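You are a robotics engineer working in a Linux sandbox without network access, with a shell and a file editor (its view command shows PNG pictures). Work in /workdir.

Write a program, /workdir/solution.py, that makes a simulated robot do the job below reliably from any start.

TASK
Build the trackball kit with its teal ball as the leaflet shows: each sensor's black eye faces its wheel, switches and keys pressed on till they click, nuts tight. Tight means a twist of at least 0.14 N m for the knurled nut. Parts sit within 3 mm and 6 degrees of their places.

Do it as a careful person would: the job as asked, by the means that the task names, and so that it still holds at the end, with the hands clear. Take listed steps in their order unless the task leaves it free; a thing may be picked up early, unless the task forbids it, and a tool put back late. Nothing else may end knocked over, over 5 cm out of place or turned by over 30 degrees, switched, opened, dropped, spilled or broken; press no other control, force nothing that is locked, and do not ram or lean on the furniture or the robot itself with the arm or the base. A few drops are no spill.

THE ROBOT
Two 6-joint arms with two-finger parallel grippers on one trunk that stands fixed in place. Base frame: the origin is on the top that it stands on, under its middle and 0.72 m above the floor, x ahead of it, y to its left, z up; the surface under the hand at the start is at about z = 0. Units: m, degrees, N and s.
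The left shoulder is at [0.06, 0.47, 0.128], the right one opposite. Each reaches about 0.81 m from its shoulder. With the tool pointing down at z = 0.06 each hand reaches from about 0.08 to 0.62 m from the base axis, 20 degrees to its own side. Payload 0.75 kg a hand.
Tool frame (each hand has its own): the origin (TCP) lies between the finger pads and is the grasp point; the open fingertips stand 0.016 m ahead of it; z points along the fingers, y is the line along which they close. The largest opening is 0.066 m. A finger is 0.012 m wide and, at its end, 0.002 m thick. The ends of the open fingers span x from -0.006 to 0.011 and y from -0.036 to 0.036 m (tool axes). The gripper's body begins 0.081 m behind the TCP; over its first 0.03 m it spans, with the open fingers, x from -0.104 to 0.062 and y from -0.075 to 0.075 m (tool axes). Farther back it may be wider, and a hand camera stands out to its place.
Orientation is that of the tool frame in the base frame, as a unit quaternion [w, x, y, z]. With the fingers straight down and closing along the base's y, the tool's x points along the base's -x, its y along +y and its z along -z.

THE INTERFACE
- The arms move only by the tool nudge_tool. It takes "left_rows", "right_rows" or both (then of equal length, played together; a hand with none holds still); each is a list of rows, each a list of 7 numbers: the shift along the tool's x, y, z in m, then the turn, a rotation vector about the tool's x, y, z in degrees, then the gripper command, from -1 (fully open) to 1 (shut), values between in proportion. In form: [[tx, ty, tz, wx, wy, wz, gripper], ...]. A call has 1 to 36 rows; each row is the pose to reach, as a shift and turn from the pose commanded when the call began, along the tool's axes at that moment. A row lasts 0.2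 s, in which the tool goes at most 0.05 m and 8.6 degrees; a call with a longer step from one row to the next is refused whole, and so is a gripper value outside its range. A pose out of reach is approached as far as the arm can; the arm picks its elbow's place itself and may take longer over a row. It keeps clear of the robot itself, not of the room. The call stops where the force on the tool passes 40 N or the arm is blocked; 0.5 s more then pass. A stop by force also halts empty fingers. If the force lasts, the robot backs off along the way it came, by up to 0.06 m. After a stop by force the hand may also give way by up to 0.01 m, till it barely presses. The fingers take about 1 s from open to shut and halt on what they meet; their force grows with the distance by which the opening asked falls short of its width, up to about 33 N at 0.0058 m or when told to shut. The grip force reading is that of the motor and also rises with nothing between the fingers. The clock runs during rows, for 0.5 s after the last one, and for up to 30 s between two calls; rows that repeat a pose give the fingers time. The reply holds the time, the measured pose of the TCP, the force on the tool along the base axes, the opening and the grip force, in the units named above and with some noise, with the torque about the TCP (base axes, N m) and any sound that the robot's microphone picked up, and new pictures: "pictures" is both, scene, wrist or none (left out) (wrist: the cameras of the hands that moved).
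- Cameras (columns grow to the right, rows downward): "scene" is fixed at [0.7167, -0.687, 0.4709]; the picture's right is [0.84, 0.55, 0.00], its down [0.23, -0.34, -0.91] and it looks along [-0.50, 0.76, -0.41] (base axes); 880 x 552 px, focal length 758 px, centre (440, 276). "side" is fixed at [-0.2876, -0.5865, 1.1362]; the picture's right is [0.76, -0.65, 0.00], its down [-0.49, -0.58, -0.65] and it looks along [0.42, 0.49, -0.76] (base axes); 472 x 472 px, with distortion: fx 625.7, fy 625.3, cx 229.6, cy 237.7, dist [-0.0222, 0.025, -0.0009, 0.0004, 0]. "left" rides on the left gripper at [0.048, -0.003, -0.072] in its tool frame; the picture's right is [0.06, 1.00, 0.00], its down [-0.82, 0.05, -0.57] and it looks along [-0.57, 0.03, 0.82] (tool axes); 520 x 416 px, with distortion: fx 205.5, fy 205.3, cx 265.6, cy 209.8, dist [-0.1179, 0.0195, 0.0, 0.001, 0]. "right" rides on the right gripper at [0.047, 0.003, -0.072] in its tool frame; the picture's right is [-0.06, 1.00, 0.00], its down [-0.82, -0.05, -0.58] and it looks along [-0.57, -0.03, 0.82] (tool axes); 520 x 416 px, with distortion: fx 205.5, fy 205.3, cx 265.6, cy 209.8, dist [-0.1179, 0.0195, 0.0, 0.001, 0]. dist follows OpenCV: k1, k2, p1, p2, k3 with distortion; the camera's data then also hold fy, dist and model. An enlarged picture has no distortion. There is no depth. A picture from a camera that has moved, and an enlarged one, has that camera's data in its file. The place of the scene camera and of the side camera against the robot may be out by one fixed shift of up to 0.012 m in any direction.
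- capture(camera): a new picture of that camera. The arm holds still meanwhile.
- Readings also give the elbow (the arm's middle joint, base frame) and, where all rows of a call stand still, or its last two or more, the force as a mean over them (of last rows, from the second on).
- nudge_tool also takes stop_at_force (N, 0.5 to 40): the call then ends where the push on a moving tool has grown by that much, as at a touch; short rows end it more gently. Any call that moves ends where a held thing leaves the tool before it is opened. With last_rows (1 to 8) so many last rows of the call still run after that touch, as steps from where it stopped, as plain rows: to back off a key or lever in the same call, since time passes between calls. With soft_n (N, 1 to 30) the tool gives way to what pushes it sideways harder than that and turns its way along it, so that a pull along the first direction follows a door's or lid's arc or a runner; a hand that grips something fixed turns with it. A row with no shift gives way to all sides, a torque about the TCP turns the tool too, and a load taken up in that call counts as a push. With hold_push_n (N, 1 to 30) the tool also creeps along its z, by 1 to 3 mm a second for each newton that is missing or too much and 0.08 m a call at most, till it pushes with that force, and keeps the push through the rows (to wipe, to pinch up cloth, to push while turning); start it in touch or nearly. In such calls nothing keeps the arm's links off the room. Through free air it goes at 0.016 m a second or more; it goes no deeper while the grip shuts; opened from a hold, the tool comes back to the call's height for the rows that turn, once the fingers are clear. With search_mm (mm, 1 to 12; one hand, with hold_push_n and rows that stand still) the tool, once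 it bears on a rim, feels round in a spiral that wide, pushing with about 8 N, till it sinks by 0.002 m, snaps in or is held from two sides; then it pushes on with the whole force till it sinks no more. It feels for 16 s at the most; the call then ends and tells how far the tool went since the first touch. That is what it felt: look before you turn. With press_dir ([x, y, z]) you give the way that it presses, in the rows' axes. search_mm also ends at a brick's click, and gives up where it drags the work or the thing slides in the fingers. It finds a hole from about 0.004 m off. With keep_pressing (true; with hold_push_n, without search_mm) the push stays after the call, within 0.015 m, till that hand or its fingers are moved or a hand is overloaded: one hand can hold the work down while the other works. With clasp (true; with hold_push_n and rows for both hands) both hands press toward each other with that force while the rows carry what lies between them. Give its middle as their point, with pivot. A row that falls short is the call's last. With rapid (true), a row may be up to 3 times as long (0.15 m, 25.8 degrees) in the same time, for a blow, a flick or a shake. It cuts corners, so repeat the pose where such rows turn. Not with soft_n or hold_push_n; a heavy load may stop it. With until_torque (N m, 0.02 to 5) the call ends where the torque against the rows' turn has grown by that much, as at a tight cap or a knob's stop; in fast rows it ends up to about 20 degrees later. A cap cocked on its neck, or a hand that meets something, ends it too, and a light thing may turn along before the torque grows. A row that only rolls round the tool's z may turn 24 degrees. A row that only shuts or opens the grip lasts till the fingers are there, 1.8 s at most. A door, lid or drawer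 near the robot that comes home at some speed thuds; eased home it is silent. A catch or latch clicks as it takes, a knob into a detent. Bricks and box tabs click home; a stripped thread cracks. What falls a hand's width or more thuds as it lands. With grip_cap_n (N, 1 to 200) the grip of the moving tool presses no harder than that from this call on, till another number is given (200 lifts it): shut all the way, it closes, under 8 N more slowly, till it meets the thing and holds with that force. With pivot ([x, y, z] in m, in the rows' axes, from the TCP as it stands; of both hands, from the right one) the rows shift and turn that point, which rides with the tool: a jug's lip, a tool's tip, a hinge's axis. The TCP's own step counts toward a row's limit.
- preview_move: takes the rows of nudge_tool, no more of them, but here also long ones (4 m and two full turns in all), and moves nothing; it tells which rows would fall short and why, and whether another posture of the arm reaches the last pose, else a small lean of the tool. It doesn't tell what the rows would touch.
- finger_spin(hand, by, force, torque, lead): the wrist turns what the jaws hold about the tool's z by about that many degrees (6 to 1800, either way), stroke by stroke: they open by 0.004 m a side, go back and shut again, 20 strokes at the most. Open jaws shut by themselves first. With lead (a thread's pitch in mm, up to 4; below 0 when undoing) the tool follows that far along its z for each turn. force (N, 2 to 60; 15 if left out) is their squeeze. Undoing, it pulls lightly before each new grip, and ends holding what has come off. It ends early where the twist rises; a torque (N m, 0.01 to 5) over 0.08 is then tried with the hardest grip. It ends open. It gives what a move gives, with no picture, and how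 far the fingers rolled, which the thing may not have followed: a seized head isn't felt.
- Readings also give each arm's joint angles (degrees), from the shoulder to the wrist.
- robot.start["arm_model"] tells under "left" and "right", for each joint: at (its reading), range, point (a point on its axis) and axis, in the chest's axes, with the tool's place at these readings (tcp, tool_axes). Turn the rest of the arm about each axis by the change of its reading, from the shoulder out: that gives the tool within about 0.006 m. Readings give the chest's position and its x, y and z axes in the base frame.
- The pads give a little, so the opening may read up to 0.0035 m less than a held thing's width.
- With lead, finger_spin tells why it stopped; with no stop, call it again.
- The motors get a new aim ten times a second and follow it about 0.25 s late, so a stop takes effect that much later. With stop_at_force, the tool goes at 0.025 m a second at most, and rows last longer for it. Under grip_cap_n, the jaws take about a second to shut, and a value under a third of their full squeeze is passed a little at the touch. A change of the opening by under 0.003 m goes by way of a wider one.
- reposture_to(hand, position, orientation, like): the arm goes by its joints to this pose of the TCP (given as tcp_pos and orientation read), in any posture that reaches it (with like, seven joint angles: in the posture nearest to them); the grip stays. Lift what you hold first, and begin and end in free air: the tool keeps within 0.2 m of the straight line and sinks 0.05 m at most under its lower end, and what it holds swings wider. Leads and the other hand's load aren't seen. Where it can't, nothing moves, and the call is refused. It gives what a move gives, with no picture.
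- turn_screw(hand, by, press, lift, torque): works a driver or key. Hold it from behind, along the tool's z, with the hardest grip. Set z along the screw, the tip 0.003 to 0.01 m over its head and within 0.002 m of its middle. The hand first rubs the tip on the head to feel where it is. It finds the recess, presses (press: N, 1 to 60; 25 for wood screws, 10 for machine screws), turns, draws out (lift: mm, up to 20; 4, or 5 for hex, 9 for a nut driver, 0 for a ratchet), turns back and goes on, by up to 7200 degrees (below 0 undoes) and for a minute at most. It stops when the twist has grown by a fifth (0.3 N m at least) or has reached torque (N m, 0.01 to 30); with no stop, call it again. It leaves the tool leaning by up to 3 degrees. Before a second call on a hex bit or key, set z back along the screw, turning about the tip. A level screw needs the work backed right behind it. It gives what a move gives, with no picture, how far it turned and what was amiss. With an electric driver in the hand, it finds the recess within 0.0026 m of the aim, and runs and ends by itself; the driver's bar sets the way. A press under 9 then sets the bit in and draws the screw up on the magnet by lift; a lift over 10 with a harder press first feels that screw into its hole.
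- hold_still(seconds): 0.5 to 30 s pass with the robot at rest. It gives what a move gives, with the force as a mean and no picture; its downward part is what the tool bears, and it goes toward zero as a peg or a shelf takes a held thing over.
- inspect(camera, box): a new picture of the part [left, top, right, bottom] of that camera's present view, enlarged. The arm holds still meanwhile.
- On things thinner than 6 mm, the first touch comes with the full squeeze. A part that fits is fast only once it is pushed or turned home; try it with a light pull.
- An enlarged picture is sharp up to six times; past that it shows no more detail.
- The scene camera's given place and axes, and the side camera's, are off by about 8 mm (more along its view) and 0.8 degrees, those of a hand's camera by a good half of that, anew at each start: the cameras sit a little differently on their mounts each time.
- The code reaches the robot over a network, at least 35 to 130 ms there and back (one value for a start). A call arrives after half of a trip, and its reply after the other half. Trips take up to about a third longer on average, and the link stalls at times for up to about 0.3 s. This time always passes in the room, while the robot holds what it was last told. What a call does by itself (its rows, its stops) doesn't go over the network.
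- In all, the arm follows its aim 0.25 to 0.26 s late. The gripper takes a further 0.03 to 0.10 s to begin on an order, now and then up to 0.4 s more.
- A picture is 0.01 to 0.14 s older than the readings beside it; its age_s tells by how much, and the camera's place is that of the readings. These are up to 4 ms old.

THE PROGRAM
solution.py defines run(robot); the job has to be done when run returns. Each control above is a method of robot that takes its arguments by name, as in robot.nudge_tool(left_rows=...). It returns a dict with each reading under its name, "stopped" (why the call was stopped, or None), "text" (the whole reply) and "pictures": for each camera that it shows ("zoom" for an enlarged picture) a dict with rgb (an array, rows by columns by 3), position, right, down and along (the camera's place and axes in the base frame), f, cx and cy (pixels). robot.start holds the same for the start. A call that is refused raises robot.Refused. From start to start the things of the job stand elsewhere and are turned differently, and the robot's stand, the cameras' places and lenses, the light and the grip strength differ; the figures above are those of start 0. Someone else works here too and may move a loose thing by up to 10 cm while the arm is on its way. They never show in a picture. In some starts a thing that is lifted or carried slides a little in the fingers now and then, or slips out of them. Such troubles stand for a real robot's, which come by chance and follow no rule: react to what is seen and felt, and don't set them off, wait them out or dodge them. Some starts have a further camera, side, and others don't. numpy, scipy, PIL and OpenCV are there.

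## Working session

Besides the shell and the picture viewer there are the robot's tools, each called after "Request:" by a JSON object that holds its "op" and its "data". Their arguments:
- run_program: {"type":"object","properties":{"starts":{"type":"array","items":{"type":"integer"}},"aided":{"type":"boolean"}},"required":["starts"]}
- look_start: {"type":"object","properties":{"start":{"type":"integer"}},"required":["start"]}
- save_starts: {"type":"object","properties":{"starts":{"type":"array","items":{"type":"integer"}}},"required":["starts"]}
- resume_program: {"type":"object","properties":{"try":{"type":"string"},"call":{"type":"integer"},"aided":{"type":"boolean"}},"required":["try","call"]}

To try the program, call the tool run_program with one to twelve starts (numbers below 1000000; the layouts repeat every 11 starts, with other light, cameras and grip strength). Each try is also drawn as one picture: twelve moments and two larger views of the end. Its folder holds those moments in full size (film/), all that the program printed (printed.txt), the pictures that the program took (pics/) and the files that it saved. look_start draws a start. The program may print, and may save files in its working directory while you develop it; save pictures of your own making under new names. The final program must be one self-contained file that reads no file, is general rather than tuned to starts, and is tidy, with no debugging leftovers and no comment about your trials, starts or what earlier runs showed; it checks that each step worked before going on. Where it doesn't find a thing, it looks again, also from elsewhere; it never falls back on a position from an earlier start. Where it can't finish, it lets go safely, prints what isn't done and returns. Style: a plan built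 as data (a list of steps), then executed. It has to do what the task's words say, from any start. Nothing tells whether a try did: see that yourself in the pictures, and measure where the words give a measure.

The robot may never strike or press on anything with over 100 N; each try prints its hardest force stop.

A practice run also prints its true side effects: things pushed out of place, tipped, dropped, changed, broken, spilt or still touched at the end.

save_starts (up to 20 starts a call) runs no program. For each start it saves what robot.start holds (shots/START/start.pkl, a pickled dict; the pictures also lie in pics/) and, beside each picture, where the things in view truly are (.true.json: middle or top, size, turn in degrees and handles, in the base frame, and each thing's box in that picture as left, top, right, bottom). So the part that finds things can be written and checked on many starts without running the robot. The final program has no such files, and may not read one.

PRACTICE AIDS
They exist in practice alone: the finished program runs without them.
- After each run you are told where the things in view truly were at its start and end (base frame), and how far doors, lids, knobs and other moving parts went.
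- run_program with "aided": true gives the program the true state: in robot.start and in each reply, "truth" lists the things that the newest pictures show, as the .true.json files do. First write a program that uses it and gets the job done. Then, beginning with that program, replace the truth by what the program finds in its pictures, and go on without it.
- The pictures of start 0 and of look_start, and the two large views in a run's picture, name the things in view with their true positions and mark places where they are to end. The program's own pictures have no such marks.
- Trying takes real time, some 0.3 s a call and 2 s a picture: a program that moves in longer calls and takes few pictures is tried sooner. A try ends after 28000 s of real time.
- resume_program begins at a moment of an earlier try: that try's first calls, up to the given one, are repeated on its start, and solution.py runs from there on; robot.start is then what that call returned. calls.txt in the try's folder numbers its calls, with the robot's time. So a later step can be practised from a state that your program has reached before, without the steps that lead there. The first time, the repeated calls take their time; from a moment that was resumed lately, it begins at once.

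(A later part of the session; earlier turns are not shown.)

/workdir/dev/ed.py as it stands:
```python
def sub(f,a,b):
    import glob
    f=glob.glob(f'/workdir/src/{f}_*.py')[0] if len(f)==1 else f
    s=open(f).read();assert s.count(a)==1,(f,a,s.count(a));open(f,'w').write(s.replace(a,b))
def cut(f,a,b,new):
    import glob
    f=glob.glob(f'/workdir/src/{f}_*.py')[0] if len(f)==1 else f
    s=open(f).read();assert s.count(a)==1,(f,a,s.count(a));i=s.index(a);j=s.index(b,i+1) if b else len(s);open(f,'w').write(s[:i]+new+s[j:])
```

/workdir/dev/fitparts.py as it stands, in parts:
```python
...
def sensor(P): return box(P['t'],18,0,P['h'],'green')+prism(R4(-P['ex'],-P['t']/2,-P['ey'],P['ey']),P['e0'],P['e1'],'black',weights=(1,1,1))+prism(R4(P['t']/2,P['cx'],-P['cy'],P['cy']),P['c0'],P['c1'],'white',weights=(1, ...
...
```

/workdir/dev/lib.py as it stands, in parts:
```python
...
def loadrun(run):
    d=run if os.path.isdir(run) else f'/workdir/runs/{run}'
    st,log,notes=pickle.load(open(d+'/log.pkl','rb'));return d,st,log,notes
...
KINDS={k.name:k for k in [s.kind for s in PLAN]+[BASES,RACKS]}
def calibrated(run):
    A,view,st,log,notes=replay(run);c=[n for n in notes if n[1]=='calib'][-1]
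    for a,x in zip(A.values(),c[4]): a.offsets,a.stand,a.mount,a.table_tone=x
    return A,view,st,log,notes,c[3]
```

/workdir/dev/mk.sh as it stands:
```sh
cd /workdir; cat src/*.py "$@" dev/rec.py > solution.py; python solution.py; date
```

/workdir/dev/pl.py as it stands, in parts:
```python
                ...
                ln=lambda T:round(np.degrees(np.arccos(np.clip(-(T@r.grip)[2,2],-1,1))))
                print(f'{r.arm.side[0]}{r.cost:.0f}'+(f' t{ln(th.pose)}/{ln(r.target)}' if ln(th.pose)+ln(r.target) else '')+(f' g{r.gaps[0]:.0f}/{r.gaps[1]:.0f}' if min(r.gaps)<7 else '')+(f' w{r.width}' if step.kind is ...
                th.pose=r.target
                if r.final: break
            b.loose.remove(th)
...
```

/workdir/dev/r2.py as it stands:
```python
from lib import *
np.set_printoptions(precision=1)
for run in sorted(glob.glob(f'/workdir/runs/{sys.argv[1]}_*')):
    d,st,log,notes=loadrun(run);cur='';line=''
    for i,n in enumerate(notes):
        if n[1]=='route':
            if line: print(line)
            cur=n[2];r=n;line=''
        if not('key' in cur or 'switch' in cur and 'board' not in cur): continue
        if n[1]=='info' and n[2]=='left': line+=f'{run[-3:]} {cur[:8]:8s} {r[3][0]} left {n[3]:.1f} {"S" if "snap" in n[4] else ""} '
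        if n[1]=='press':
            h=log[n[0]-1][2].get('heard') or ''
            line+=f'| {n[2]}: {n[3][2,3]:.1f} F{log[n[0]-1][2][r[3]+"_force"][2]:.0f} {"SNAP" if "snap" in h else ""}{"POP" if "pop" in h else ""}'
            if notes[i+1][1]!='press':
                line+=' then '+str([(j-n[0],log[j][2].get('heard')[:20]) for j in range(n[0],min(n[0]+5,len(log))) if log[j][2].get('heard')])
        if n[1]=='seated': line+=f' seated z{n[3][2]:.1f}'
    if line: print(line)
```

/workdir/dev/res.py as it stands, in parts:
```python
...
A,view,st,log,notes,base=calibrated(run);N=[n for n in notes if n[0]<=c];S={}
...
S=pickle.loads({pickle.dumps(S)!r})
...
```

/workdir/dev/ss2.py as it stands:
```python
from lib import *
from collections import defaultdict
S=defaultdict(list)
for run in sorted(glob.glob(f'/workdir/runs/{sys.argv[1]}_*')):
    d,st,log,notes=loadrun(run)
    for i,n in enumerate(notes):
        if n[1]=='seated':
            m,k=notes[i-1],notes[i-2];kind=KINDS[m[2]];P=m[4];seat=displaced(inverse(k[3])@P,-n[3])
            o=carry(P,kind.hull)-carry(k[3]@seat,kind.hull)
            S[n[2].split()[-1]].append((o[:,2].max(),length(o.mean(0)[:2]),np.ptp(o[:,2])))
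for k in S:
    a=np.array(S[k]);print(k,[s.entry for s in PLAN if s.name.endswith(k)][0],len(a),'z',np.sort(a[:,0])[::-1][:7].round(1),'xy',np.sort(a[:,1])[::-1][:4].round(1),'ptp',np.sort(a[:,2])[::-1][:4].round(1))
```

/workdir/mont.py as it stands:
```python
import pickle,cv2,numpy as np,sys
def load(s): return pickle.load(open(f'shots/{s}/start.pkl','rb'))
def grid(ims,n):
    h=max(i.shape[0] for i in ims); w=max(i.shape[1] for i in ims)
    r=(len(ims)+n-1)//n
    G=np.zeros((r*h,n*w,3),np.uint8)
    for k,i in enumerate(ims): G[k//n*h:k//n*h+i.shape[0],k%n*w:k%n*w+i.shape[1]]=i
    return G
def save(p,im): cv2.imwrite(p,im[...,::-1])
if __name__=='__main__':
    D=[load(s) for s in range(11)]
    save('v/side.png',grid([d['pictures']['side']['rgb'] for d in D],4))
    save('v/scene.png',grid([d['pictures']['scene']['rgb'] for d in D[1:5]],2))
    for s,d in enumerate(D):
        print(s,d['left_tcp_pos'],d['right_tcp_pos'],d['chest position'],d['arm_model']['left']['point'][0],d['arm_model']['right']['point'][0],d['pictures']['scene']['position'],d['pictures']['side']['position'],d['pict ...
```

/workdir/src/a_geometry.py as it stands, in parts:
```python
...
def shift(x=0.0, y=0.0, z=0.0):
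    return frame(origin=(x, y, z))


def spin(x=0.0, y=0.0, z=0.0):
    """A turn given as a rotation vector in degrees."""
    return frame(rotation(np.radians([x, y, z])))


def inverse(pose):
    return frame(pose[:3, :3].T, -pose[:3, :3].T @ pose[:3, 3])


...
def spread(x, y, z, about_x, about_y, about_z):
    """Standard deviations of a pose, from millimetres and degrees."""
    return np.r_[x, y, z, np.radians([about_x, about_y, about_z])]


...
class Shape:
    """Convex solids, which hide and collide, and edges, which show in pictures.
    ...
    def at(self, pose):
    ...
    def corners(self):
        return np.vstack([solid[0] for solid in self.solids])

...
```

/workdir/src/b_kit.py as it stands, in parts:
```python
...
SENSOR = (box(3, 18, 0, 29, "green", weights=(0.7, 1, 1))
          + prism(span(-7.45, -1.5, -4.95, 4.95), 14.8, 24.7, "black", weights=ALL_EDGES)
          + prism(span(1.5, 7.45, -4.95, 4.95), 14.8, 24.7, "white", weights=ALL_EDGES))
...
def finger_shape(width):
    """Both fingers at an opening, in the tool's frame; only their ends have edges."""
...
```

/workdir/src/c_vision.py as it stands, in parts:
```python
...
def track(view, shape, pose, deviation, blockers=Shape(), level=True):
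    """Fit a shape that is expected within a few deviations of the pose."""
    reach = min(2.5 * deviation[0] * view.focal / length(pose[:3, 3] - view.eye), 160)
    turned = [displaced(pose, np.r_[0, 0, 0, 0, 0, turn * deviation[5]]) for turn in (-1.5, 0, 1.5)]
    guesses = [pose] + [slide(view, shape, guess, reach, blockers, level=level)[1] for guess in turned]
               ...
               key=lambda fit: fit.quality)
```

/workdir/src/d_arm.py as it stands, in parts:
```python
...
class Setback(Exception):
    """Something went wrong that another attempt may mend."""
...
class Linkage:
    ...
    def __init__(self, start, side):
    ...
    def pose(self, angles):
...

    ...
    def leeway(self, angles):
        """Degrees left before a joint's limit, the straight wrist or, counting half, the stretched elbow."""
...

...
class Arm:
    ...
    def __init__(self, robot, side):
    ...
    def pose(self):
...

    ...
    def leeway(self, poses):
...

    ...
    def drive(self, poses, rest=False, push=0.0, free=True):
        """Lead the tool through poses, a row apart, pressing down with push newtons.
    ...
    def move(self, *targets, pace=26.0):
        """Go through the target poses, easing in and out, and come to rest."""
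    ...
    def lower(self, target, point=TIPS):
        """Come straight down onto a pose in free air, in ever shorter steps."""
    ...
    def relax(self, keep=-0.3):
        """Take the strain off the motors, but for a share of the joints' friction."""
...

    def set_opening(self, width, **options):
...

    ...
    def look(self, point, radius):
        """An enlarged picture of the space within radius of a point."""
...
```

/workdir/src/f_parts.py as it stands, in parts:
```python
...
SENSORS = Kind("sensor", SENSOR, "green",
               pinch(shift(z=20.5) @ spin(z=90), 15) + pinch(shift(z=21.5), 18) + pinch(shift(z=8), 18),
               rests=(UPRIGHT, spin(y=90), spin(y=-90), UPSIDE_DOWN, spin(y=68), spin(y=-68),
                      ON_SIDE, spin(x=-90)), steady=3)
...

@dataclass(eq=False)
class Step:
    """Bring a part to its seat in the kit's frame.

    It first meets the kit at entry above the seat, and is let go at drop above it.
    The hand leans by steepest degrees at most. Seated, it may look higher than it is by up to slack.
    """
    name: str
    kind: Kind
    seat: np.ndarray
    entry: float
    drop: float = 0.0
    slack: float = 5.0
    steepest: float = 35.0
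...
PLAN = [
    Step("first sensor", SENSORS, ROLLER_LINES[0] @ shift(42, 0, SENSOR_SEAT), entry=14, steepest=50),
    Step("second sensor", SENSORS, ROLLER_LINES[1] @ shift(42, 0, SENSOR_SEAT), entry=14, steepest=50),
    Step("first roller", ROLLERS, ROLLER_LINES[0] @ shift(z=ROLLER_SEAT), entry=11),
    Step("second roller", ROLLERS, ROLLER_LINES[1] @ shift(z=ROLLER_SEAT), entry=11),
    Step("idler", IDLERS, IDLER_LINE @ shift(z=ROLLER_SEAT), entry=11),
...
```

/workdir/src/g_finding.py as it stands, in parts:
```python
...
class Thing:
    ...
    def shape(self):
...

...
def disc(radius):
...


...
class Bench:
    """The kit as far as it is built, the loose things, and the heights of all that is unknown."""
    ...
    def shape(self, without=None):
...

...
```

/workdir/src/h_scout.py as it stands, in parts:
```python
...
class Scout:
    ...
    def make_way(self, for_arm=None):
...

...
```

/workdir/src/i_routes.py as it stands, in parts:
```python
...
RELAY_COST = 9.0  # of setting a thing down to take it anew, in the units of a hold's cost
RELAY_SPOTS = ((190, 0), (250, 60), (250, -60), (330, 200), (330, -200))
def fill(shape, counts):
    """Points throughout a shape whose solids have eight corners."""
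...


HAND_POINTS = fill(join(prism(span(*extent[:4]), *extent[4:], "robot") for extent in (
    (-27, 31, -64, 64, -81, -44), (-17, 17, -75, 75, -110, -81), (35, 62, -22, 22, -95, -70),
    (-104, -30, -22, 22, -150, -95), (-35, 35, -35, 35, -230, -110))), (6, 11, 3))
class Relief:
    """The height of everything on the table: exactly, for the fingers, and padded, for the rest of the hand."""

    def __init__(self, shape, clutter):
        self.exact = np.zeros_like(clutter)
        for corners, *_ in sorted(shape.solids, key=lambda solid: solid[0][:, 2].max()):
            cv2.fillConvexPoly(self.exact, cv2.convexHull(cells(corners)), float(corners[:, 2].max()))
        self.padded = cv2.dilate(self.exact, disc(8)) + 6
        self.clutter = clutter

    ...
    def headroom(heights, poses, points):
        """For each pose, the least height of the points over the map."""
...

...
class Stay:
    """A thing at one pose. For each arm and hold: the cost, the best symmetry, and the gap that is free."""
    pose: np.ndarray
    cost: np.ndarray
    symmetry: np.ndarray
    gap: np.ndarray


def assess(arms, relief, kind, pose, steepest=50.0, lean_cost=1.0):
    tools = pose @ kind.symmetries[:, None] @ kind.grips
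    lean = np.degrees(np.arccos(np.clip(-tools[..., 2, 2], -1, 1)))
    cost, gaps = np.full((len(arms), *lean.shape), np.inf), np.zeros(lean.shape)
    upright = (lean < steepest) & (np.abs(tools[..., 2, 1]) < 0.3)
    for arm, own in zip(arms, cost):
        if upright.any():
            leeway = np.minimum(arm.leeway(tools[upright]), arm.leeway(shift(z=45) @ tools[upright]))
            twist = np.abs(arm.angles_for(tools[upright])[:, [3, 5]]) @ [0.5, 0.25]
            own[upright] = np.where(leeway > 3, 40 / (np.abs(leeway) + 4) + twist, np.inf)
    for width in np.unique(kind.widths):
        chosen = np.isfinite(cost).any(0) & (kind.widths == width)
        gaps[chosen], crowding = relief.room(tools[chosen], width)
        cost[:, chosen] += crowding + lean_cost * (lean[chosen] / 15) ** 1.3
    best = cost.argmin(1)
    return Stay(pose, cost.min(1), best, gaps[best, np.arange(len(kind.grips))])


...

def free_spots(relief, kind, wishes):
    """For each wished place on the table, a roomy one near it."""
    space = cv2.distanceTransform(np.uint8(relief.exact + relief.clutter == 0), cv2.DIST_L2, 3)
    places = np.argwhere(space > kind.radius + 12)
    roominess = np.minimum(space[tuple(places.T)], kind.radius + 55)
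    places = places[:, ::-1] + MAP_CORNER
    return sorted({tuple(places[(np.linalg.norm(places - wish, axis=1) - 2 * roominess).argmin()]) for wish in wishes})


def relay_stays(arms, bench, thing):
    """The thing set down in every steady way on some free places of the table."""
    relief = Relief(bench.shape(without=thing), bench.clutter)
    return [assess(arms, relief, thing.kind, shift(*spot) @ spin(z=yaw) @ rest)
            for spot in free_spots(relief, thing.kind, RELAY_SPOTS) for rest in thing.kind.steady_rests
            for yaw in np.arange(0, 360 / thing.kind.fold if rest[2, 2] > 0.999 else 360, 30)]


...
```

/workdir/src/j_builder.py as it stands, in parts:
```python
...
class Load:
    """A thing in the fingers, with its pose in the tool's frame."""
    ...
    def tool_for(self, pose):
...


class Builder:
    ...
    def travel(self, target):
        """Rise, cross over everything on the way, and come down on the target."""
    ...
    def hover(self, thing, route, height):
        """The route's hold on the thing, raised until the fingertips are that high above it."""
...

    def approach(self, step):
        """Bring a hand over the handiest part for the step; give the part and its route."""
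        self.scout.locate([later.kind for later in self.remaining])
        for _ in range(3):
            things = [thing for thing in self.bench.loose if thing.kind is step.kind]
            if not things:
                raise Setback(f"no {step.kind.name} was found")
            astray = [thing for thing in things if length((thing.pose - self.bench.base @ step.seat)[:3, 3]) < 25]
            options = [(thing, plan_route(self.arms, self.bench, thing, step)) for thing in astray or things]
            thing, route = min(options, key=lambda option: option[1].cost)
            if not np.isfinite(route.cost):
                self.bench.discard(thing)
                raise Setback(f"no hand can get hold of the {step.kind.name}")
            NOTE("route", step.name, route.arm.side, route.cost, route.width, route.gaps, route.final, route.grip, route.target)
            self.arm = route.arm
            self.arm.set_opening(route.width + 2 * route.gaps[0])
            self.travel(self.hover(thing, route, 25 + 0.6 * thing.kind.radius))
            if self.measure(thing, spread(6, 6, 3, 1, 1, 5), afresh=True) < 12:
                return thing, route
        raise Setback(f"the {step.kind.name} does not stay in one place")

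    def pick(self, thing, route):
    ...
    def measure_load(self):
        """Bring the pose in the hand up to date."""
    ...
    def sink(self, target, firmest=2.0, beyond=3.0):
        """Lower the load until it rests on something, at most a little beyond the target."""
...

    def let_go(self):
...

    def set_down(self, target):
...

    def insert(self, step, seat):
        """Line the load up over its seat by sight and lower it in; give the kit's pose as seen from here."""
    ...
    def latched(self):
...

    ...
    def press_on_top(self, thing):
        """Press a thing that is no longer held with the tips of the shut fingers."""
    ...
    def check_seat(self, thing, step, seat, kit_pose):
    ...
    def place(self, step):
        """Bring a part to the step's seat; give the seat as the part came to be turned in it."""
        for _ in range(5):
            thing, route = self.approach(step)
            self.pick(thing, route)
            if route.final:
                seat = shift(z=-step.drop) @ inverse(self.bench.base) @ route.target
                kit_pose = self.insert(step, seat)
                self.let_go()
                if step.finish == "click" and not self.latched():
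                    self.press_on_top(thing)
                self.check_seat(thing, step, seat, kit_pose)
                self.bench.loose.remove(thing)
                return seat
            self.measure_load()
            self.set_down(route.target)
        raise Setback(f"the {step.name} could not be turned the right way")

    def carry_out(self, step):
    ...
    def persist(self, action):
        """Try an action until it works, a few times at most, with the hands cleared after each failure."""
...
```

Request:
{"op": "resume_program", "data": {"try": "024_start243", "call": 284}}

```text
start 243: the program ran to its end; ended at 428 s after 16 calls; force stops 0; side effects: none; picture: runs/025_start243/film.png
truly, at the start (base frame, m): trackball base middle [0.305, 0.0, 0.036], turned -90.0 degrees; slotted roller middle [0.237, 0.209, 0.032], turned -90.0 degrees; slotted roller middle [0.277, 0.209, 0.032], turned -90.0 degrees; idler roller middle [0.317, 0.218, 0.032], turned -90.0 degrees; wheel sensor middle [0.485, 0.217, 0.015], turned 40.0 degrees; wheel sensor middle [0.304, -0.205, 0.015], turned -85.0 degrees; top plate middle [0.495, 0.228, 0.008], turned 165.0 degrees; thumb wheel ring middle [0.438, 0.382, 0.005], turned 137.0 degrees; resin ball middle [0.406, -0.171, 0.033], turned -77.0 degrees; switch board middle [0.058, -0.144, 0.007], turned 117.0 degrees; wrist rest middle [0.4, -0.361, 0.012], turned 120.0 degrees; knurled nut middle [0.093, -0.034, 0.008], turned -136.0 degrees; knurled nut middle [0.129, 0.234, 0.008], turned 99.0 degrees; key switch middle [0.368, 0.16, 0.011], turned 178.0 degrees; key switch middle [0.281, -0.135, 0.011], turned -155.0 degrees; key cap middle [0.146, 0.007, 0.008], turned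 -122.0 degrees
truly, at the end (base frame, m): trackball base middle [0.305, 0.0, 0.036], turned -90.0 degrees; slotted roller middle [0.237, 0.209, 0.032], turned -90.0 degrees; slotted roller middle [0.277, 0.209, 0.032], turned -90.0 degrees; idler roller middle [0.317, 0.218, 0.032], turned -90.0 degrees; wheel sensor middle [0.138, 0.097, 0.008], turned 180.0 degrees; wheel sensor middle [0.376, -0.042, 0.031], turned -90.0 degrees; top plate middle [0.495, 0.228, 0.008], turned 165.0 degrees; thumb wheel ring middle [0.438, 0.382, 0.005], turned 137.0 degrees; resin ball middle [0.406, -0.171, 0.033], turned -77.0 degrees; switch board middle [0.058, -0.144, 0.007], turned 117.0 degrees; wrist rest middle [0.4, -0.361, 0.012], turned 120.0 degrees; knurled nut middle [0.093, -0.034, 0.008], turned -136.0 degrees; knurled nut middle [0.129, 0.234, 0.008], turned 99.0 degrees; key switch middle [0.368, 0.16, 0.011], turned 178.0 degrees; key switch middle [0.281, -0.135, 0.011], turned -155.0 degrees; key cap middle [0.146, 0.007, 0.008], turned -122.0 degrees
above 0.77 [-0.   0.4  8.3  0.   0.4  0.2]
sunk 0.74 [-0.6 -0.2  0.2 -0.5  0.6  0. ]
relaxed 0.74 [-0.6 -0.2  0.2 -0.5  0.6  0. ]
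open 0.29 [-1.2 -0.8 -1.3 -3.6 -0.5  1.6]
up 0.29 [-1.2 -0.7 -4.2 -3.2 -2.3  1. ]
```

```bash
cd /workdir/dev; cat > b1.py <<'E'
def body(B,route):
    a=B.arm;th=Thing(SENSORS,S['load'][0][4]);B.load=Load(th,route,inverse(a.pose)@th.pose,a.width)
    step=B.remaining[0];step.steepest=35
    for var in ('air','air','air','lift','lift','lift','cap','cap','cap'):
        T=route.target
        B.travel(B.load.tool_for(shift(z=20)@T));a.move(B.load.tool_for(shift(z=9)@T));B.measure_load()
        if var=='air': a.lower(B.load.tool_for(shift(z=1.0)@T),B.load.in_hand[:3,3])
        else: B.sink(T)
        if var=='lift': a.drive([shift(z=1)@a.pose],rest=True)
        a.relax();z=(a.pose@B.load.in_hand)[2,3];L=B.load;B.load=None
        if var=='cap': a.set_opening(0,grip_cap_n=2);a.set_opening(32);a.set_opening(32,grip_cap_n=200)
        else: a.set_opening(32)
        v=a.look(T[:3,3]+[0,0,15],35);f=track(v,SENSOR,T,spread(3,3,3,3,3,5));print(var,round(z,1),round(f.quality,2))
        if f.quality>.55: a.set_opening(0);B.load=L;a.move(shift(z=15)@a.pose);continue
        th.pose=T;B.bench.loose.append(th);a.move(B.hover(th,route,8),pace=6)
        th,route=B.approach(step);B.pick(th,route)
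        if route.target[2,2]<.9: print('odd route');return
E
python3 res.py 024_start243 284 b1.py
```

```text
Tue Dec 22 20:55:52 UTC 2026
```

Request:
{"op": "resume_program", "data": {"try": "024_start243", "call": 284}}

```text
start 243: the program ran to its end; ended at 431 s after 14 calls; force stops 0; side effects: none; picture: runs/026_start243/film.png
truly, at the start (base frame, m): trackball base middle [0.305, 0.0, 0.036], turned -90.0 degrees; slotted roller middle [0.237, 0.209, 0.032], turned -90.0 degrees; slotted roller middle [0.277, 0.209, 0.032], turned -90.0 degrees; idler roller middle [0.317, 0.218, 0.032], turned -90.0 degrees; wheel sensor middle [0.485, 0.217, 0.015], turned 40.0 degrees; wheel sensor middle [0.304, -0.205, 0.015], turned -85.0 degrees; top plate middle [0.495, 0.228, 0.008], turned 165.0 degrees; thumb wheel ring middle [0.438, 0.382, 0.005], turned 137.0 degrees; resin ball middle [0.406, -0.171, 0.033], turned -77.0 degrees; switch board middle [0.058, -0.144, 0.007], turned 117.0 degrees; wrist rest middle [0.4, -0.361, 0.012], turned 120.0 degrees; knurled nut middle [0.093, -0.034, 0.008], turned -136.0 degrees; knurled nut middle [0.129, 0.234, 0.008], turned 99.0 degrees; key switch middle [0.368, 0.16, 0.011], turned 178.0 degrees; key switch middle [0.281, -0.135, 0.011], turned -155.0 degrees; key cap middle [0.146, 0.007, 0.008], turned -122.0 degrees
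truly, at the end (base frame, m): trackball base middle [0.305, 0.0, 0.036], turned -90.0 degrees; slotted roller middle [0.237, 0.209, 0.032], turned -90.0 degrees; slotted roller middle [0.277, 0.209, 0.032], turned -90.0 degrees; idler roller middle [0.317, 0.218, 0.032], turned -90.0 degrees; wheel sensor middle [0.174, 0.097, 0.013], turned 0.0 degrees; wheel sensor middle [0.376, -0.042, 0.031], turned -90.0 degrees; top plate middle [0.495, 0.228, 0.008], turned 165.0 degrees; thumb wheel ring middle [0.438, 0.382, 0.005], turned 137.0 degrees; resin ball middle [0.406, -0.171, 0.033], turned -77.0 degrees; switch board middle [0.058, -0.144, 0.007], turned 117.0 degrees; wrist rest middle [0.4, -0.361, 0.012], turned 120.0 degrees; knurled nut middle [0.093, -0.034, 0.008], turned -136.0 degrees; knurled nut middle [0.129, 0.234, 0.008], turned 99.0 degrees; key switch middle [0.368, 0.16, 0.011], turned 178.0 degrees; key switch middle [0.281, -0.135, 0.011], turned -155.0 degrees; key cap middle [0.146, 0.007, 0.008], turned -122.0 degrees
air 0.2 0.06
, afresh=True) < 12:
       ~~~~~~~~~~~~^^^^^^^^^^^^^^^^^^^^^^^^^^^^^^^^^^^^^^^^^^^^^^
  File "solution.py", line 1505, in measure
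    raise Setback(f"the {kind.name} is not where it was seen")
<run_path>.Setback: the sensor is not where it was seen
```

```bash
cd /workdir/dev; python3 - <<'E'
from ed import *
cut('i','''@dataclass
class Route:''','''def free_spots''','''@dataclass
class Route:
    """How to take a thing and where to put it: on its "seat" or, to take it anew, in a "slot" or on the "table"."""
    arm: Arm
    grip: np.ndarray
    width: float
    gaps: tuple
    target: np.ndarray
    end: str
    cost: float


''')
cut('i','''def relay_stays''',None,'''def table_stays(arms, bench, thing):
    """The thing set down in every steady way on some free places; a leaning hand would topple a standing sensor."""
    kind, relief, stays = thing.kind, Relief(bench.shape(without=thing), bench.clutter), []
    for spot, rest in itertools.product(free_spots(relief, kind, RELAY_SPOTS), kind.steady_rests):
        upright = rest[2, 2] > 0.999
        steepest = 20 if upright and kind is SENSORS else 50
        stays += [assess(arms, relief, kind, shift(*spot) @ spin(z=yaw) @ rest, "table", steepest)
                  for yaw in np.arange(0, 360 / kind.fold if upright else 360, 30)]
    return stays


def kit_stay(arms, bench, thing, step, end, turn=0):
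    seat = bench.base @ shift(z=step.drop) @ step.seat @ spin(z=turn)
    relief = Relief(bench.shape(without=thing) + thing.kind.shape.at(seat), bench.clutter)
    return assess(arms, relief, thing.kind, seat, end, step.steepest, lean_cost=6.0)


def plan_route(arms, bench, thing, step):
    """The first leg of the cheapest way to the step's seat, with the thing put down between if need be."""
    kind = thing.kind
    raised = shift(z=max(0.0, 0.5 - thing.shape.corners()[:, 2].min())) @ thing.pose
    here = assess(arms, Relief(bench.shape(), bench.clutter), kind, raised, "start")
    goal = kit_stay(arms, bench, thing, step, "seat")
    stays, onward = [goal], goal.cost[None]
    if (here.cost + goal.cost).min() > RELAY_COST + 5:
        stays += table_stays(arms, bench, thing)
        stays += [kit_stay(arms, bench, thing, later, "slot", turn)
                  for later in PLAN[PLAN.index(step):] if later.kind is SENSORS for turn in (0, 180)]
        costs = np.array([stay.cost for stay in stays[1:]])
        for _ in range(4):
            remaining = RELAY_COST + (costs + onward.min(0)).min((1, 2), keepdims=True)
            onward = np.concatenate([goal.cost[None], costs + remaining])
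    total = here.cost + onward
    index, *hold = np.unravel_index(total.argmin(), total.shape)
    hold, there = tuple(hold), stays[index]
    first, second = kind.symmetries[here.symmetry[hold]], kind.symmetries[there.symmetry[hold]]
    return Route(arms[hold[0]], first @ kind.grips[hold[1]], kind.widths[hold[1]], (here.gap[hold], there.gap[hold]),
                 there.pose @ second @ inverse(first), there.where, total.min())
''')
sub('i','''    pose: np.ndarray
    cost: np.ndarray''','''    pose: np.ndarray
    where: str
    cost: np.ndarray''')
sub('i','kind, pose, steepest=50.0','kind, pose, where, steepest=50.0')
sub('i','Stay(pose, cost','Stay(pose, where, cost')
cut('j','''            if route.final:''','''        raise Setback(f"the {step.name} could not''','''            if route.end == "table":
                self.measure_load()
                self.set_down(route.target)
                continue
            seat = shift(z=-step.drop) @ inverse(self.bench.base) @ route.target
            kit_pose = self.insert(step, seat)
            self.let_go()
            if route.end == "seat":
                if step.finish == "click" and not self.latched():
                    self.press_on_top(thing)
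                self.check_seat(thing, step, seat, kit_pose)
                self.bench.loose.remove(thing)
                return seat
''')
sub('j','route.gaps, route.final,','route.gaps, route.end=="seat",')
sub('pl.py',"if not r.final else '')","+r.end if r.end!='seat' else '')");sub('pl.py','if r.final: break',"if r.end=='seat': break")
E
cat > b1.py <<'E'
def body(B,route):
    a=B.arm;th=Thing(SENSORS,S['load'][0][4]);B.load=Load(th,route,inverse(a.pose)@th.pose,a.width)
    B.set_down(shift(z=7.45-th.pose[2,3])@th.pose)
    step=B.remaining[0];kit=B.bench.kit
    print(B.persist(lambda:B.carry_out(step)))
    # take it out with a lean, lay it down white side up, and do it again
    B.bench.kit=kit;th=Thing(SENSORS,B.bench.base@step.seat);B.bench.loose.append(th)
    g=kit_stay(B.arms,B.bench,th,step,'seat');T=[s for s in table_stays(B.arms,B.bench,th) if s.pose[2,0]>.9]
    tot=np.array([s.cost+g.cost for s in T]);i,h,k=np.unravel_index(tot.argmin(),tot.shape)
    r=Route(B.arms[h],SENSORS.grips[k],18,(g.gap[h,k],7),T[i].pose,'table',0);B.arm=r.arm;B.arm.set_opening(18+2*r.gaps[0])
    B.travel(B.hover(th,r,35));B.pick(th,r);B.measure_load();B.set_down(r.target)
    print(B.persist(lambda:B.carry_out(step)));B.scout.make_way()
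E
python3 pl.py 100 108; python3 res.py 024_start243 284 b1.py
```

```text
--- 100 | sensor l55 t45/45 w18 >[376. 206.] 3.5stable l34 t45/45 w18 | sensor r4 w18 | roller l5 | roller l3 | idler l4 | board r3 | switch r3 | switch l3 | key l3 | plate l4 | nut l3 | nut l15 >[136.   0.] 1.3stable r3 | ring l3 | ball r5 | rest r10 t15/15 
--- 108 | sensor l4 w18 | sensor l3 w18 | roller l5 | roller l4 | idler l3 | board l5 | switch l2 | switch l3 | key l3 | plate l3 | nut l21 t15/15 >[388. 245.] 1.2stable l6 | nut l3 | ring l3 | ball r10 t15/15 | rest r21 >[164. -33.] 0.8stable l10 t15/15 
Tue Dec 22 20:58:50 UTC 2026
```

Request:
{"op": "resume_program", "data": {"try": "024_start243", "call": 284}}

```text
start 243: the program ran to its end; ended at 679 s after 223 calls; force stops 0; side effects: none; picture: runs/027_start243/film.png
truly, at the start (base frame, m): trackball base middle [0.305, 0.0, 0.036], turned -90.0 degrees; slotted roller middle [0.237, 0.209, 0.032], turned -90.0 degrees; slotted roller middle [0.277, 0.209, 0.032], turned -90.0 degrees; idler roller middle [0.317, 0.218, 0.032], turned -90.0 degrees; wheel sensor middle [0.485, 0.217, 0.015], turned 40.0 degrees; wheel sensor middle [0.304, -0.205, 0.015], turned -85.0 degrees; top plate middle [0.495, 0.228, 0.008], turned 165.0 degrees; thumb wheel ring middle [0.438, 0.382, 0.005], turned 137.0 degrees; resin ball middle [0.406, -0.171, 0.033], turned -77.0 degrees; switch board middle [0.058, -0.144, 0.007], turned 117.0 degrees; wrist rest middle [0.4, -0.361, 0.012], turned 120.0 degrees; knurled nut middle [0.093, -0.034, 0.008], turned -136.0 degrees; knurled nut middle [0.129, 0.234, 0.008], turned 99.0 degrees; key switch middle [0.368, 0.16, 0.011], turned 178.0 degrees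; key switch middle [0.281, -0.135, 0.011], turned -155.0 degrees; key cap middle [0.146, 0.007, 0.008], turned -122.0 degrees
truly, at the end (base frame, m): trackball base middle [0.305, 0.0, 0.036], turned -90.0 degrees; slotted roller middle [0.237, 0.209, 0.032], turned -90.0 degrees; slotted roller middle [0.277, 0.209, 0.032], turned -90.0 degrees; idler roller middle [0.317, 0.218, 0.032], turned -90.0 degrees; wheel sensor middle [0.31, 0.024, 0.031], turned -180.0 degrees; wheel sensor middle [0.376, -0.042, 0.031], turned -90.0 degrees; top plate middle [0.495, 0.228, 0.008], turned 165.0 degrees; thumb wheel ring middle [0.438, 0.382, 0.005], turned 137.0 degrees; resin ball middle [0.406, -0.171, 0.033], turned -77.0 degrees; switch board middle [0.058, -0.144, 0.007], turned 117.0 degrees; wrist rest middle [0.4, -0.361, 0.012], turned 120.0 degrees; knurled nut middle [0.093, -0.034, 0.008], turned -136.0 degrees; knurled nut middle [0.129, 0.234, 0.008], turned 99.0 degrees; key switch middle [0.368, 0.16, 0.011], turned 178.0 degrees; key switch middle [0.281, -0.135, 0.011], turned -155.0 degrees; key cap middle [0.146, 0.007, 0.008], turned -122.0 degrees
True
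True
```

```bash
cd /workdir/dev; python3 lg.py 027_start243 | cut -c1-1100
```

```text
sink p0(0.1 0.5 4.9); p0(-0.5 0.1 1.9); p0(0.2 -0.2 0.2); p2(0.7 -0.7 0.2); p4(0.6 -0.7 0.2); 
== second sensor left c46 w18 g7.0 7.0 RELAY 313.7 23.2 @10; meas 0.24 z6.5 [0.5 -0.3 -1.2 0.4 0.7 -0.0] @13; meas 0.33 z7.6 [-0.5 -0.0 1.0 -0.2 -0.3 -0.2] @15; meas 0.34 z7.8 [-0.3 -0.0 0.2 0.1 -0.2 -0.1] @20; grasp [0.4 0.3 -0.2 0.1 0.4 0.3]; shut 16.8; load 0.76 [0.6 -0.1 -1.0 0.2 -0.1 0.1] @28; kit 0.71 [-1.7 -0.2 0.2 -0.1 -0.1 -0.1]; load 0.77 [0.5 -0.0 -0.9 0.1 -0.1 0.0] @34; kit 0.70 [0.1 -0.0 0.1 -0.0 0.1 0.0]; sink p0(-0.1 0.5 17.1); p0(-0.4 0.6 14.4); p0(-0.1 -0.5 12.4); p0(-0.3 -0.6 11.0); p0(-0.2 -0.0 8.9); p0(-0.1 0.0 6.7); p0(-0.2 -0.1 4.5); p0(-0.3 -0.3 2.7); p0(0.2 0.1 0.7); p2(0.4 -0.2 0.6); p4(0.1 -0.1 0.6); p6(0.2 -0.1 0.6); load 0.70 [0.4 -0.4 -2.3 0.7 -1.9 0.5] @48; INFO left 1.8 ; 
== second sensor left c4 w18 g7.0 7.0  @51; meas 0.59 z16.5 [2.1 -0.5 -1.4 0.3 -1.6 0.0] @54; meas 0.59 z16.4 [-0.1 0.1 -0.2 0.0 0.0 -0.0] @56; meas 0.59 z16.4 [-0.5 0.0 0.0 0.0 -0.1 -0.1] @61; grasp [-0.1 0.1 -0.8 0.4 0.1 -0.1]; shut 17.0; load 0.77 [-0.2 0.0 -1.8 0.0 -0.5 0.1] @69; kit 0.77 [-0.8 -0.9 0.3 -0.4 0.1 -0.0]; load 0.75 [0.1 -0.0 -1.8 0.1 0.1 -0.1] @76; kit 0.77 [-0.2 0.6 -0.1 -0.1 0.2 0.1]; sink p0(-0.4 -0.3 16.4); p0(-0.4 -0.4 14.0); p0(-0.4 -0.3 12.1); p0(-0.3 -0.6 10.5); p0(0.1 -0.1 8.0); p0(0.1 -0.1 6.6); p0(0.4 -0.3 4.7); p0(0.3 -0.3 3.1); p0(0.2 -0.2 1.4); p0(0.1 -0.2 0.4); p2(0.1 -0.2 0.3); p4(0.1 -0.3 0.2); p6(0.1 -0.3 0.2); load 0.68 [-0.0 -0.0 -1.9 0.1 -0.1 0.1] @91; INFO left 0.2 ; kit 0.75 [-0.0 -0.0 0.1 0.0 -0.0 0.0]; meas 0.59 z16.4 [0.3 -0.2 0.3 0.6 -0.4 0.2] @97; SEATED [0.2 0.3 0.3 0.4 0.6 0.2]; meas 0.56 z16.1 [-0.3 -0.3 0.3 0.1 0.5 -0.2] @103; meas 0.59 z16.3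 [0.0 0.3 0.2 0.0 -0.1 0.0] @108; grasp [-0.3 0.4 0.4 -0.1 -0.3 -0.2]; shut 17.0; load 0.79 [-0.6 -0.1 0.3 0.0 -0.6 0.4] @113; sink p0(0.1 0.3 5.9); p0(0.1 0.3 2.3); p0(0.4 -0.3 0.5); p2(0.7 -0.5 
== second sensor left c44 w18 g7.0 7.0 RELAY 149.0 98.0 @124; meas 0.74 z7.0 [0.2 0.1 -1.1 0.0 0.4 0.4] @127; meas 0.73 z7.3 [0.1 0.4 0.2 0.2 0.4 -0.0] @129; meas 0.72 z7.4 [-0.2 -0.1 0.2 0.1 0.4 -0.0] @134; grasp [0.2 0.2 -0.0 0.0 -0.6 0.0]; shut 17.1; load 0.80 [0.2 0.0 0.2 1.5 0.5 -0.3] @140; sink p0(0.3 -0.1 6.4); p0(-0.1 -0.4 3.2); p0(0.5 0.0 0.6); p2(0.5 -0.6 -0.1); p4(0.4 -1.5 -0.3); 
== second sensor left c44 w18 g7.0 7.0 RELAY 149.0 98.0 @150; meas 0.74 z7.1 [-0.3 -0.4 -0.0 0.2 0.1 0.0] @153; meas 0.73 z7.2 [0.1 0.2 0.1 0.1 0.5 -0.1] @155; meas 0.73 z7.5 [0.2 0.0 0.3 0.1 0.3 -0.0] @160; grasp [-0.6 -0.3 -0.5 -0.0 -0.7 -0.0]; shut 17.1; load 0.80 [-0.3 0.1 -0.1 -0.4 0.8 -0.2] @165; sink p0(-0.5 -0.3 6.8); p0(0.3 -0.4 4.3); p0(0.5 -0.2 2.0); p0(0.2 -0.1 0.1); p2(0.2 -0.5 0.0); p4(0.2 -0.5 -0.1); 
== second sensor left c33 w18 g7.0 7.0  @176; meas 0.32 z6.4 [1.6 -1.8 -1.0 -0.2 0.7 -0.1] @179; meas 0.42 z7.4 [-0.6 0.3 1.0 -0.0 -0.1 -0.1] @181; meas 0.41 z7.8 [-0.1 -0.1 0.3 0.0 -0.2 0.1] @186; grasp [0.3 0.6 -0.4 -0.1 0.4 0.0]; shut 17.0; load 0.79 [0.4 -0.0 -1.4 0.0 -0.2 0.2] @194; kit 0.71 [-0.2 0.2 0.2 -0.1 -0.1 -0.1]; load 0.79 [0.4 0.0 -1.4 -0.0 -0.1 0.1] @201; kit 0.70 [-0.2 -0.4 0.1 -0.0 0.0 -0.1]; sink p0(0.3 -0.0 17.0); p0(0.3 0.4 14.1); p0(0.7 -0.4 12.5); p0(0.7 -0.1 10.4); p2(0.6 -0.2 10.3); p0(-0.1 0.8 4.9); p0(0.3 0.0 2.8); p0(0.3 0.4 0.0); p2(0.4 -0.0 -0.1); p4(0.3 0.1 -0.2); p6(0.3 0.1 -0.3); load 0.75 [0.1 -0.3 -2.8 0.5 -2.1 0.4] @214; INFO left 0.9 ; kit 0.70 [0.0 0.1 0.2 0.1 -0.0 0.1]; meas 0.63 z16.5 [-0.1 0.0 0.2 0.3 0.5 0.7] @220; SEATED [-0.0 -0.1 0.2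 -0.5 0.3 0.7]; CPU 26.0 215.0; 
```

```bash
cd /workdir/dev; cat > t8.py <<'E'
from lib import *
A,view,st,log,notes,base=calibrated('024_start243');arms=list(A.values());b=Bench(arms);b.base=base
b.kit+=SENSOR.at(PLAN[0].seat)
b.loose=[Thing(KINDS[k],p) for k,l,p in [n for n in notes if n[1]=='loose'][0][2] if k!='sensor']
d,st,log,notes=loadrun('027_start243')
for n in notes:
    if n[1]=='measure' and n[0] in(127,153,179) or n[1]=='route' and n[0] in(124,150):
        th=Thing(SENSORS,n[4] if n[1]=='measure' else n[9]);b.loose.append(th);r=plan_route(arms,b,th,PLAN[1]);R=Relief(b.shape(),b.clutter)
        g=kit_stay(arms,b,th,PLAN[1],'seat');o=''
        P=shift(z=max(0.0, 0.5 - th.shape.corners()[:, 2].min())) @ th.pose
        for k in np.flatnonzero(np.isfinite(g.cost[0])):
            T=P@SENSORS.grips[k]
            if T[2,2]<-.6 and abs(T[2,1])<.3: o+=f' [{k} lee {arms[0].leeway(T):.0f} hand {R.headroom(R.padded,[T],HAND_POINTS)} fing {R.headroom(R.exact,[T],fill(Shape((), finger_shape(23).solids[::4]), (5, 3, 7)))}]'
        print(n[0],n[1],th.pose[:3,3],th.pose[:3,2],round(r.cost),o);b.loose.remove(th)
E
python3 t8.py
```

```text
124 route [149.    98.     7.45] [-1.  0.  0.] 33  [51 lee 44 hand [3.62] fing [1.94]] [93 lee 45 hand [-325.22] fing [2.65]]
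127 measure [149.93  97.73   7.03] [-1.   -0.02 -0.  ] 33  [51 lee 44 hand [3.59] fing [1.93]] [93 lee 45 hand [-325.26] fing [2.64]]
150 route [149.    98.     7.45] [-1.  0.  0.] 33  [51 lee 44 hand [3.62] fing [1.94]] [93 lee 45 hand [-325.22] fing [2.65]]
153 measure [149.11  96.01   7.12] [-1. -0. -0.] 44  [51 lee 43 hand [-35.44] fing [1.87]] [93 lee 45 hand [-324.69] fing [2.58]]
179 measure [150.67  96.78   6.41] [-1.    0.    0.01] 33  [51 lee 45 hand [4.63] fing [2.01]] [93 lee 45 hand [-39.04] fing [2.71]]
```

```bash
cd /workdir/dev; python3 - <<'E'
from ed import *
sub('i','def __init__(self, shape, clutter):','def __init__(self, shape, clutter, padding=8):')
sub('i','disc(8)) + 6','disc(padding)) + 6')
sub('i','Relief(bench.shape(without=thing), bench.clutter), []','Relief(bench.shape(without=thing), bench.clutter, padding=15), []')
E
python3 - <<'E'
from lib import *
for s in (242,245,246,247,248,249,251,252):
    d,st,log,notes=loadrun(f'024_start{s}');o=f'{s}'
    for n in notes:
        if n[1]=='route' and 'nut' in n[2] and n[7]: o+='\n   '+n[3]
        if n[1]=='info' and n[2]=='stroke': z=n[3][2]
        if n[1]=='info' and n[2]=='wrench': o+=f' z{z:.0f} f{n[3]:.0f} {np.int32(n[4][1:])} w{n[6]:.0f};'
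    print(o[:700])
E
python3 r2.py 024 | cut -c1-230 | head -24; python3 ss2.py 024 | cut -c1-200; python3 ld.py 024 | cut -c1-250
```

```text
242
   left z19 f12 [ 8 15 15 14 20 21 19 14] w20; z25 f12 [ 9  6 -2  0] w18; z24 f12 [14 18 13 15 21 15] w20;
   left z17 f12 [ 0 13 22 23 24 17 22 10 14] w21; z28 f12 [] w18; z25 f12 [-1 -1] w18; z21 f12 [11 19 29] w20;
245
   left z20 f8 [18 25 26 29] w20;
   right z19 f13 [ 9 14 14 20 24 28] w20;
246
   left z19 f7 [ 16  16  13   9   7   5 -12   2   0   7  15] w20; z23 f7 [21 21 26 31] w20;
   left z17 f10 [15 16 24 25 24 25 29] w20;
247
   left z20 f11 [11 12 15 20 22 21 18 19 18 15] w20; z24 f11 [15 19 16 16  6] w20; z20 f12 [19 22 20 20 21  0] w20; z25 f12 [20 18 19 18 21] w20;
   right z18 f10 [11 10 17 19 23 19 21 22 20 20 17] w20; z24 f10 [6] w18; z23 f10 [16 18  1 23] w20;
248
   left z17 f9 [13 21 28] w19;
   left z19 f8 [10  8  6 -3  7 12 15 19 20 16 24] w19; z24 f8 [13 19 24 35] w20;
249
   left z21 f10 [15 16 18 22 23 24 33] w19;
   right z19 f8 [20 25 18 17 20 15  6  9 -2 -6 -3] w20; z27 f8 [ 16  17  17 -10] w0; z27 f8 [21 22 20 17 -7] w0;
251
   left z19 f9 [19 22 16 24 20 24  1] w20; z24 f9 [16 31] w19;
   left z18 f10 [18 18 21 33] w20;
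252
   left z20 f11 [12 21 24 18 20 11 14 19 21] w21; z26 f11 [] w1; z25 f11 [13 16 18 15 14] w21; z29 f11 [] w0; z26 f11 [ 10  14  12 -12] w0; z25 f11 [13 15 -4  4] w18; z22 f11 [21 17 16 17 18 18] w21;
   right z20 f9 [11 15 11 14 14 20 13 -7] w20; z24 f9 [ 1 10] w18; z26 f9 [10 13 15  0] w15; z28 f9 [ 12   9  14 -11] w0; z28 f9 [13 16 21 11 15 -3] w16;
242 red swit r left 3.6  242 red swit r left -0.9 S | 7: -0.9 F14  then [] seated z1.7
242 yellow s l left 0.2 S | 7: 0.2 F16  then [] seated z0.7
242 red key  l left 0.0 S | 7: -0.0 F15  then [] seated z1.8
242 yellow k r left 0.0 S | 7: 0.0 F15  then [] seated z0.8
244 red swit r left 0.1 S | 7: 0.2 F14  then [] seated z1.5
244 yellow s r left -0.3 S | 7: -0.4 F15  then [] seated z1.5
244 red key  r left 0.9 S | 7: 0.8 F11  then [] seated z1.4
244 yellow k r left 0.2 S | 7: 0.2 F14  then [] seated z0.2
245 red swit l left 0.3 S | 7: 0.3 F15  then [] seated z1.7
245 yellow s r left 1.1 S | 7: 1.1 F14  then [] seated z1.8
245 red key  r left 0.5 S | 7: 0.4 F11  then [] seated z0.6
245 yellow k r left -0.2 S | 7: -0.1 F15  then [] seated z0.9
246 red swit l left -0.0 S | 7: -0.0 F14  then [] seated z1.8
246 yellow s l left 0.8 S | 7: 0.8 F14  then [] seated z2.1
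246 red key  r left 0.0 S | 7: 0.1 F11  then [] seated z1.4
246 yellow k l left 0.6 S | 7: 0.7 F14  then [] seated z0.5
247 red swit r left 0.2 S | 7: 0.2 F15  then [] seated z1.5
247 yellow s l left 0.4 S | 7: 0.2 F12  then [] seated z1.7
247 red key  l left 0.2 S | 7: 0.3 F10  then [] seated z1.9
247 yellow k r left -0.9 S | 7: -0.9 F15  then [] seated z0.1
248 red swit r left -1.0 S | 7: -1.0 F14  then [] seated z1.4
248 yellow s r left 0.0 S | 7: -0.0 F11  then [] seated z1.5
248 red key  l left 1.0 S | 7: 1.0 F13  then [] seated z1.4
248 yellow k r left 0.5 S | 7: 0.5 F11  then [] seated z-0.2
sensor 14 21 z [0.8 0.6 0.5 0.5 0.5 0.4 0.3] xy [0.8 0.8 0.6 0.5] ptp [1.  0.6 0.5 0.4]
roller 11 20 z [0.9 0.8 0.7 0.7 0.6 0.5 0.4] xy [1.  0.9 0.7 0.7] ptp [0.8 0.8 0.7 0.7]
idler 11 10 z [0.6 0.3 0.2 0.2 0.1 0.  0. ] xy [0.7 0.5 0.5 0.4] ptp [0.6 0.4 0.4 0.4]
board 9 10 z [1.1 1.1 1.1 0.8 0.6 0.5 0.5] xy [1.  0.9 0.6 0.5] ptp [0.9 0.9 0.8 0.7]
switch 6 20 z [2.8 2.7 2.5 2.4 2.3 2.1 1.9] xy [1.  1.  0.9 0.8] ptp [1.8 1.5 1.  0.8]
key 8 20 z [2.6 2.5 2.2 1.8 1.7 1.5 1.4] xy [1.5 1.  0.8 0.8] ptp [2.7 1.5 1.4 1.3]
plate 26 10 z [ 0.8  0.5  0.4  0.3  0.3  0.2 -0.2] xy [2.5 1.3 0.9 0.9] ptp [3.7 2.7 2.1 1.6]
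nut 11 40 z [4.5 4.3 4.2 1.  0.9 0.8 0.7] xy [2.  1.9 1.7 1.6] ptp [1.  0.9 0.8 0.8]
ring 6 10 z [1.1 1.  1.  0.9 0.8 0.8 0.4] xy [1.7 0.7 0.7 0.7] ptp [1.  0.9 0.7 0.7]
ball 22 10 z [3.1 2.  1.9 1.8 1.7 1.5 1.5] xy [1.2 1.  0.8 0.7] ptp [2.  1.4 1.2 1.2]
rest 11 10 z [5.8 5.7 4.8 4.8 4.5 4.2 4.1] xy [2.2 0.8 0.8 0.6] ptp [7.8 7.3 6.5 6.4]
242 calls 174 leads 62 n 17 MISS [] FALSE []
243 calls 194 leads 75 n 17 MISS [] FALSE []
244 calls 164 leads 55 n 17 MISS [] FALSE []
245 calls 201 leads 85 n 17 MISS [] FALSE []
246 calls 215 leads 88 n 14 MISS [('slotted roller', array([234., 286.,  32.])), ('slotted roller', array([274., 284.,  32.])), ('idler', array([314., 292.,  32.]))] FALSE [('idler', 0.45, array([315., 294.,   6.]))]
    near slotted roller [262. 294.  12.] 60 [('base', 0.03)] call 44
    near slotted roller [272. 293.  12.] 54 [('rack', 0.15)] call 78
    near slotted roller [262. 294.  12.] 60 [('base', 0.03)] call 44
    near slotted roller [272. 293.  12.] 54 [('rack', 0.15)] call 78
    near slotted roller [275. 255.  12.] 91 [('wrist rest', 0.22)] call 155
    near slotted roller [318. 302.  12.] 16 [('idler', 0.45), ('red switch', 0.35), ('red key', 0.08)] call 160
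    near idler [272. 293.  12.] 54 [('rack', 0.15)] call 78
    near idler [318. 302.  12.] 16 [('idler', 0.45), ('red switch', 0.35), ('red key', 0.08)] call 160
247 calls 192 leads 74 n 17 MISS [] FALSE []
248 calls 183 leads 68 n 17 MISS [] FALSE []
249 calls 185 leads 68 n 17 MISS [] FALSE []
250 calls 176 leads 67 n 17 MISS [] FALSE []
251 calls 181 leads 67 n 17 MISS [] FALSE []
252 calls 177 leads 63 n 17 MISS [] FALSE []
base true [(0.46, '244:39'), (0.63, '247:39'), (0.64, '248:39')] false [(0.07, '242:44'), (0.05, '251:44'), (0.05, '248:42'), (0.05, '243:44')]
rack true [(0.09, '250:76'), (0.11, '245:74'), (0.12, '252:74')] false [(0.18, '246:76'), (0.15, '246:78'), (0.14, '243:76'), (0.11, '242:76')]
top plate true [(0.16, '247:179'), (0.68, '249:152'), (0.71, '245:162')] false [(0.01, '247:176'), (0.01, '247:169'), (0.01, '247:165')]
wrist rest true [(0.59, '246:94'), (0.6, '252:95'), (0.61, '245:90')] false [(0.32, '251:138'), (0.24, '251:157'), (0.22, '246:155'), (0.21, '252:160')]
sensor true [(0.37, '243:155'), (0.42, '247:133'), (0.53, '248:135')] false [(0.21, '246:101'), (0.16, '249:128'), (0.15, '243:110'), (0.14, '249:110')]
switch board true [(0.59, '243:122'), (0.63, '246:129'), (0.63, '249:122')] false [(0.04, '246:91'), (0.02, '251:92'), (0.02, '251:86'), (0.02, '249:86')]
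ring true [(0.73, '249:164'), (0.76, '244:151'), (0.77, '246:165')] false [(0.03, '247:149'), (0.02, '252:124'), (0.02, '250:132'), (0.02, '244:117')]
teal ball true [(0.69, '244:101'), (0.7, '250:122'), (0.72, '242:112')] false [(0.09, '252:86'), (0.08, '245:84'), (0.06, '250:91'), (0.04, '247:86')]
yellow key true [(0.81, '252:121'), (0.84, '243:104'), (0.85, '246:104')] false [(0.11, '250:112'), (0.09, '250:120'), (0.09, '250:116'), (0.03, '250:117')]
red key true [(0.83, '244:95'), (0.83, '250:97'), (0.84, '243:142')] false [(0.04, '245:157'), (0.01, '245:172'), (0.0, '251:159'), (0.0, '250:155')]
red switch true [(0.53, '251:125'), (0.68, '247:127'), (0.7, '248:129')] false [(0.15, '251:130'), (0.15, '247:124'), (0.15, '242:130'), (0.14, '249:141')]
yellow switch true [(0.66, '250:139'), (0.68, '246:121'), (0.68, '251:135')] false [(0.16, '242:108'), (0.15, '246:102'), (0.14, '251:123'), (0.14, '251:106')]
nut true [(0.44, '246:194'), (0.48, '248:174'), (0.48, '250:172')] false [(0.32, '246:175'), (0.31, '245:189'), (0.27, '249:167'), (0.23, '247:184')]
idler true [(0.45, '246:160')] false [(0.13, '246:153'), (0.12, '246:109'), (0.07, '246:138'), (0.05, '246:148')]
```

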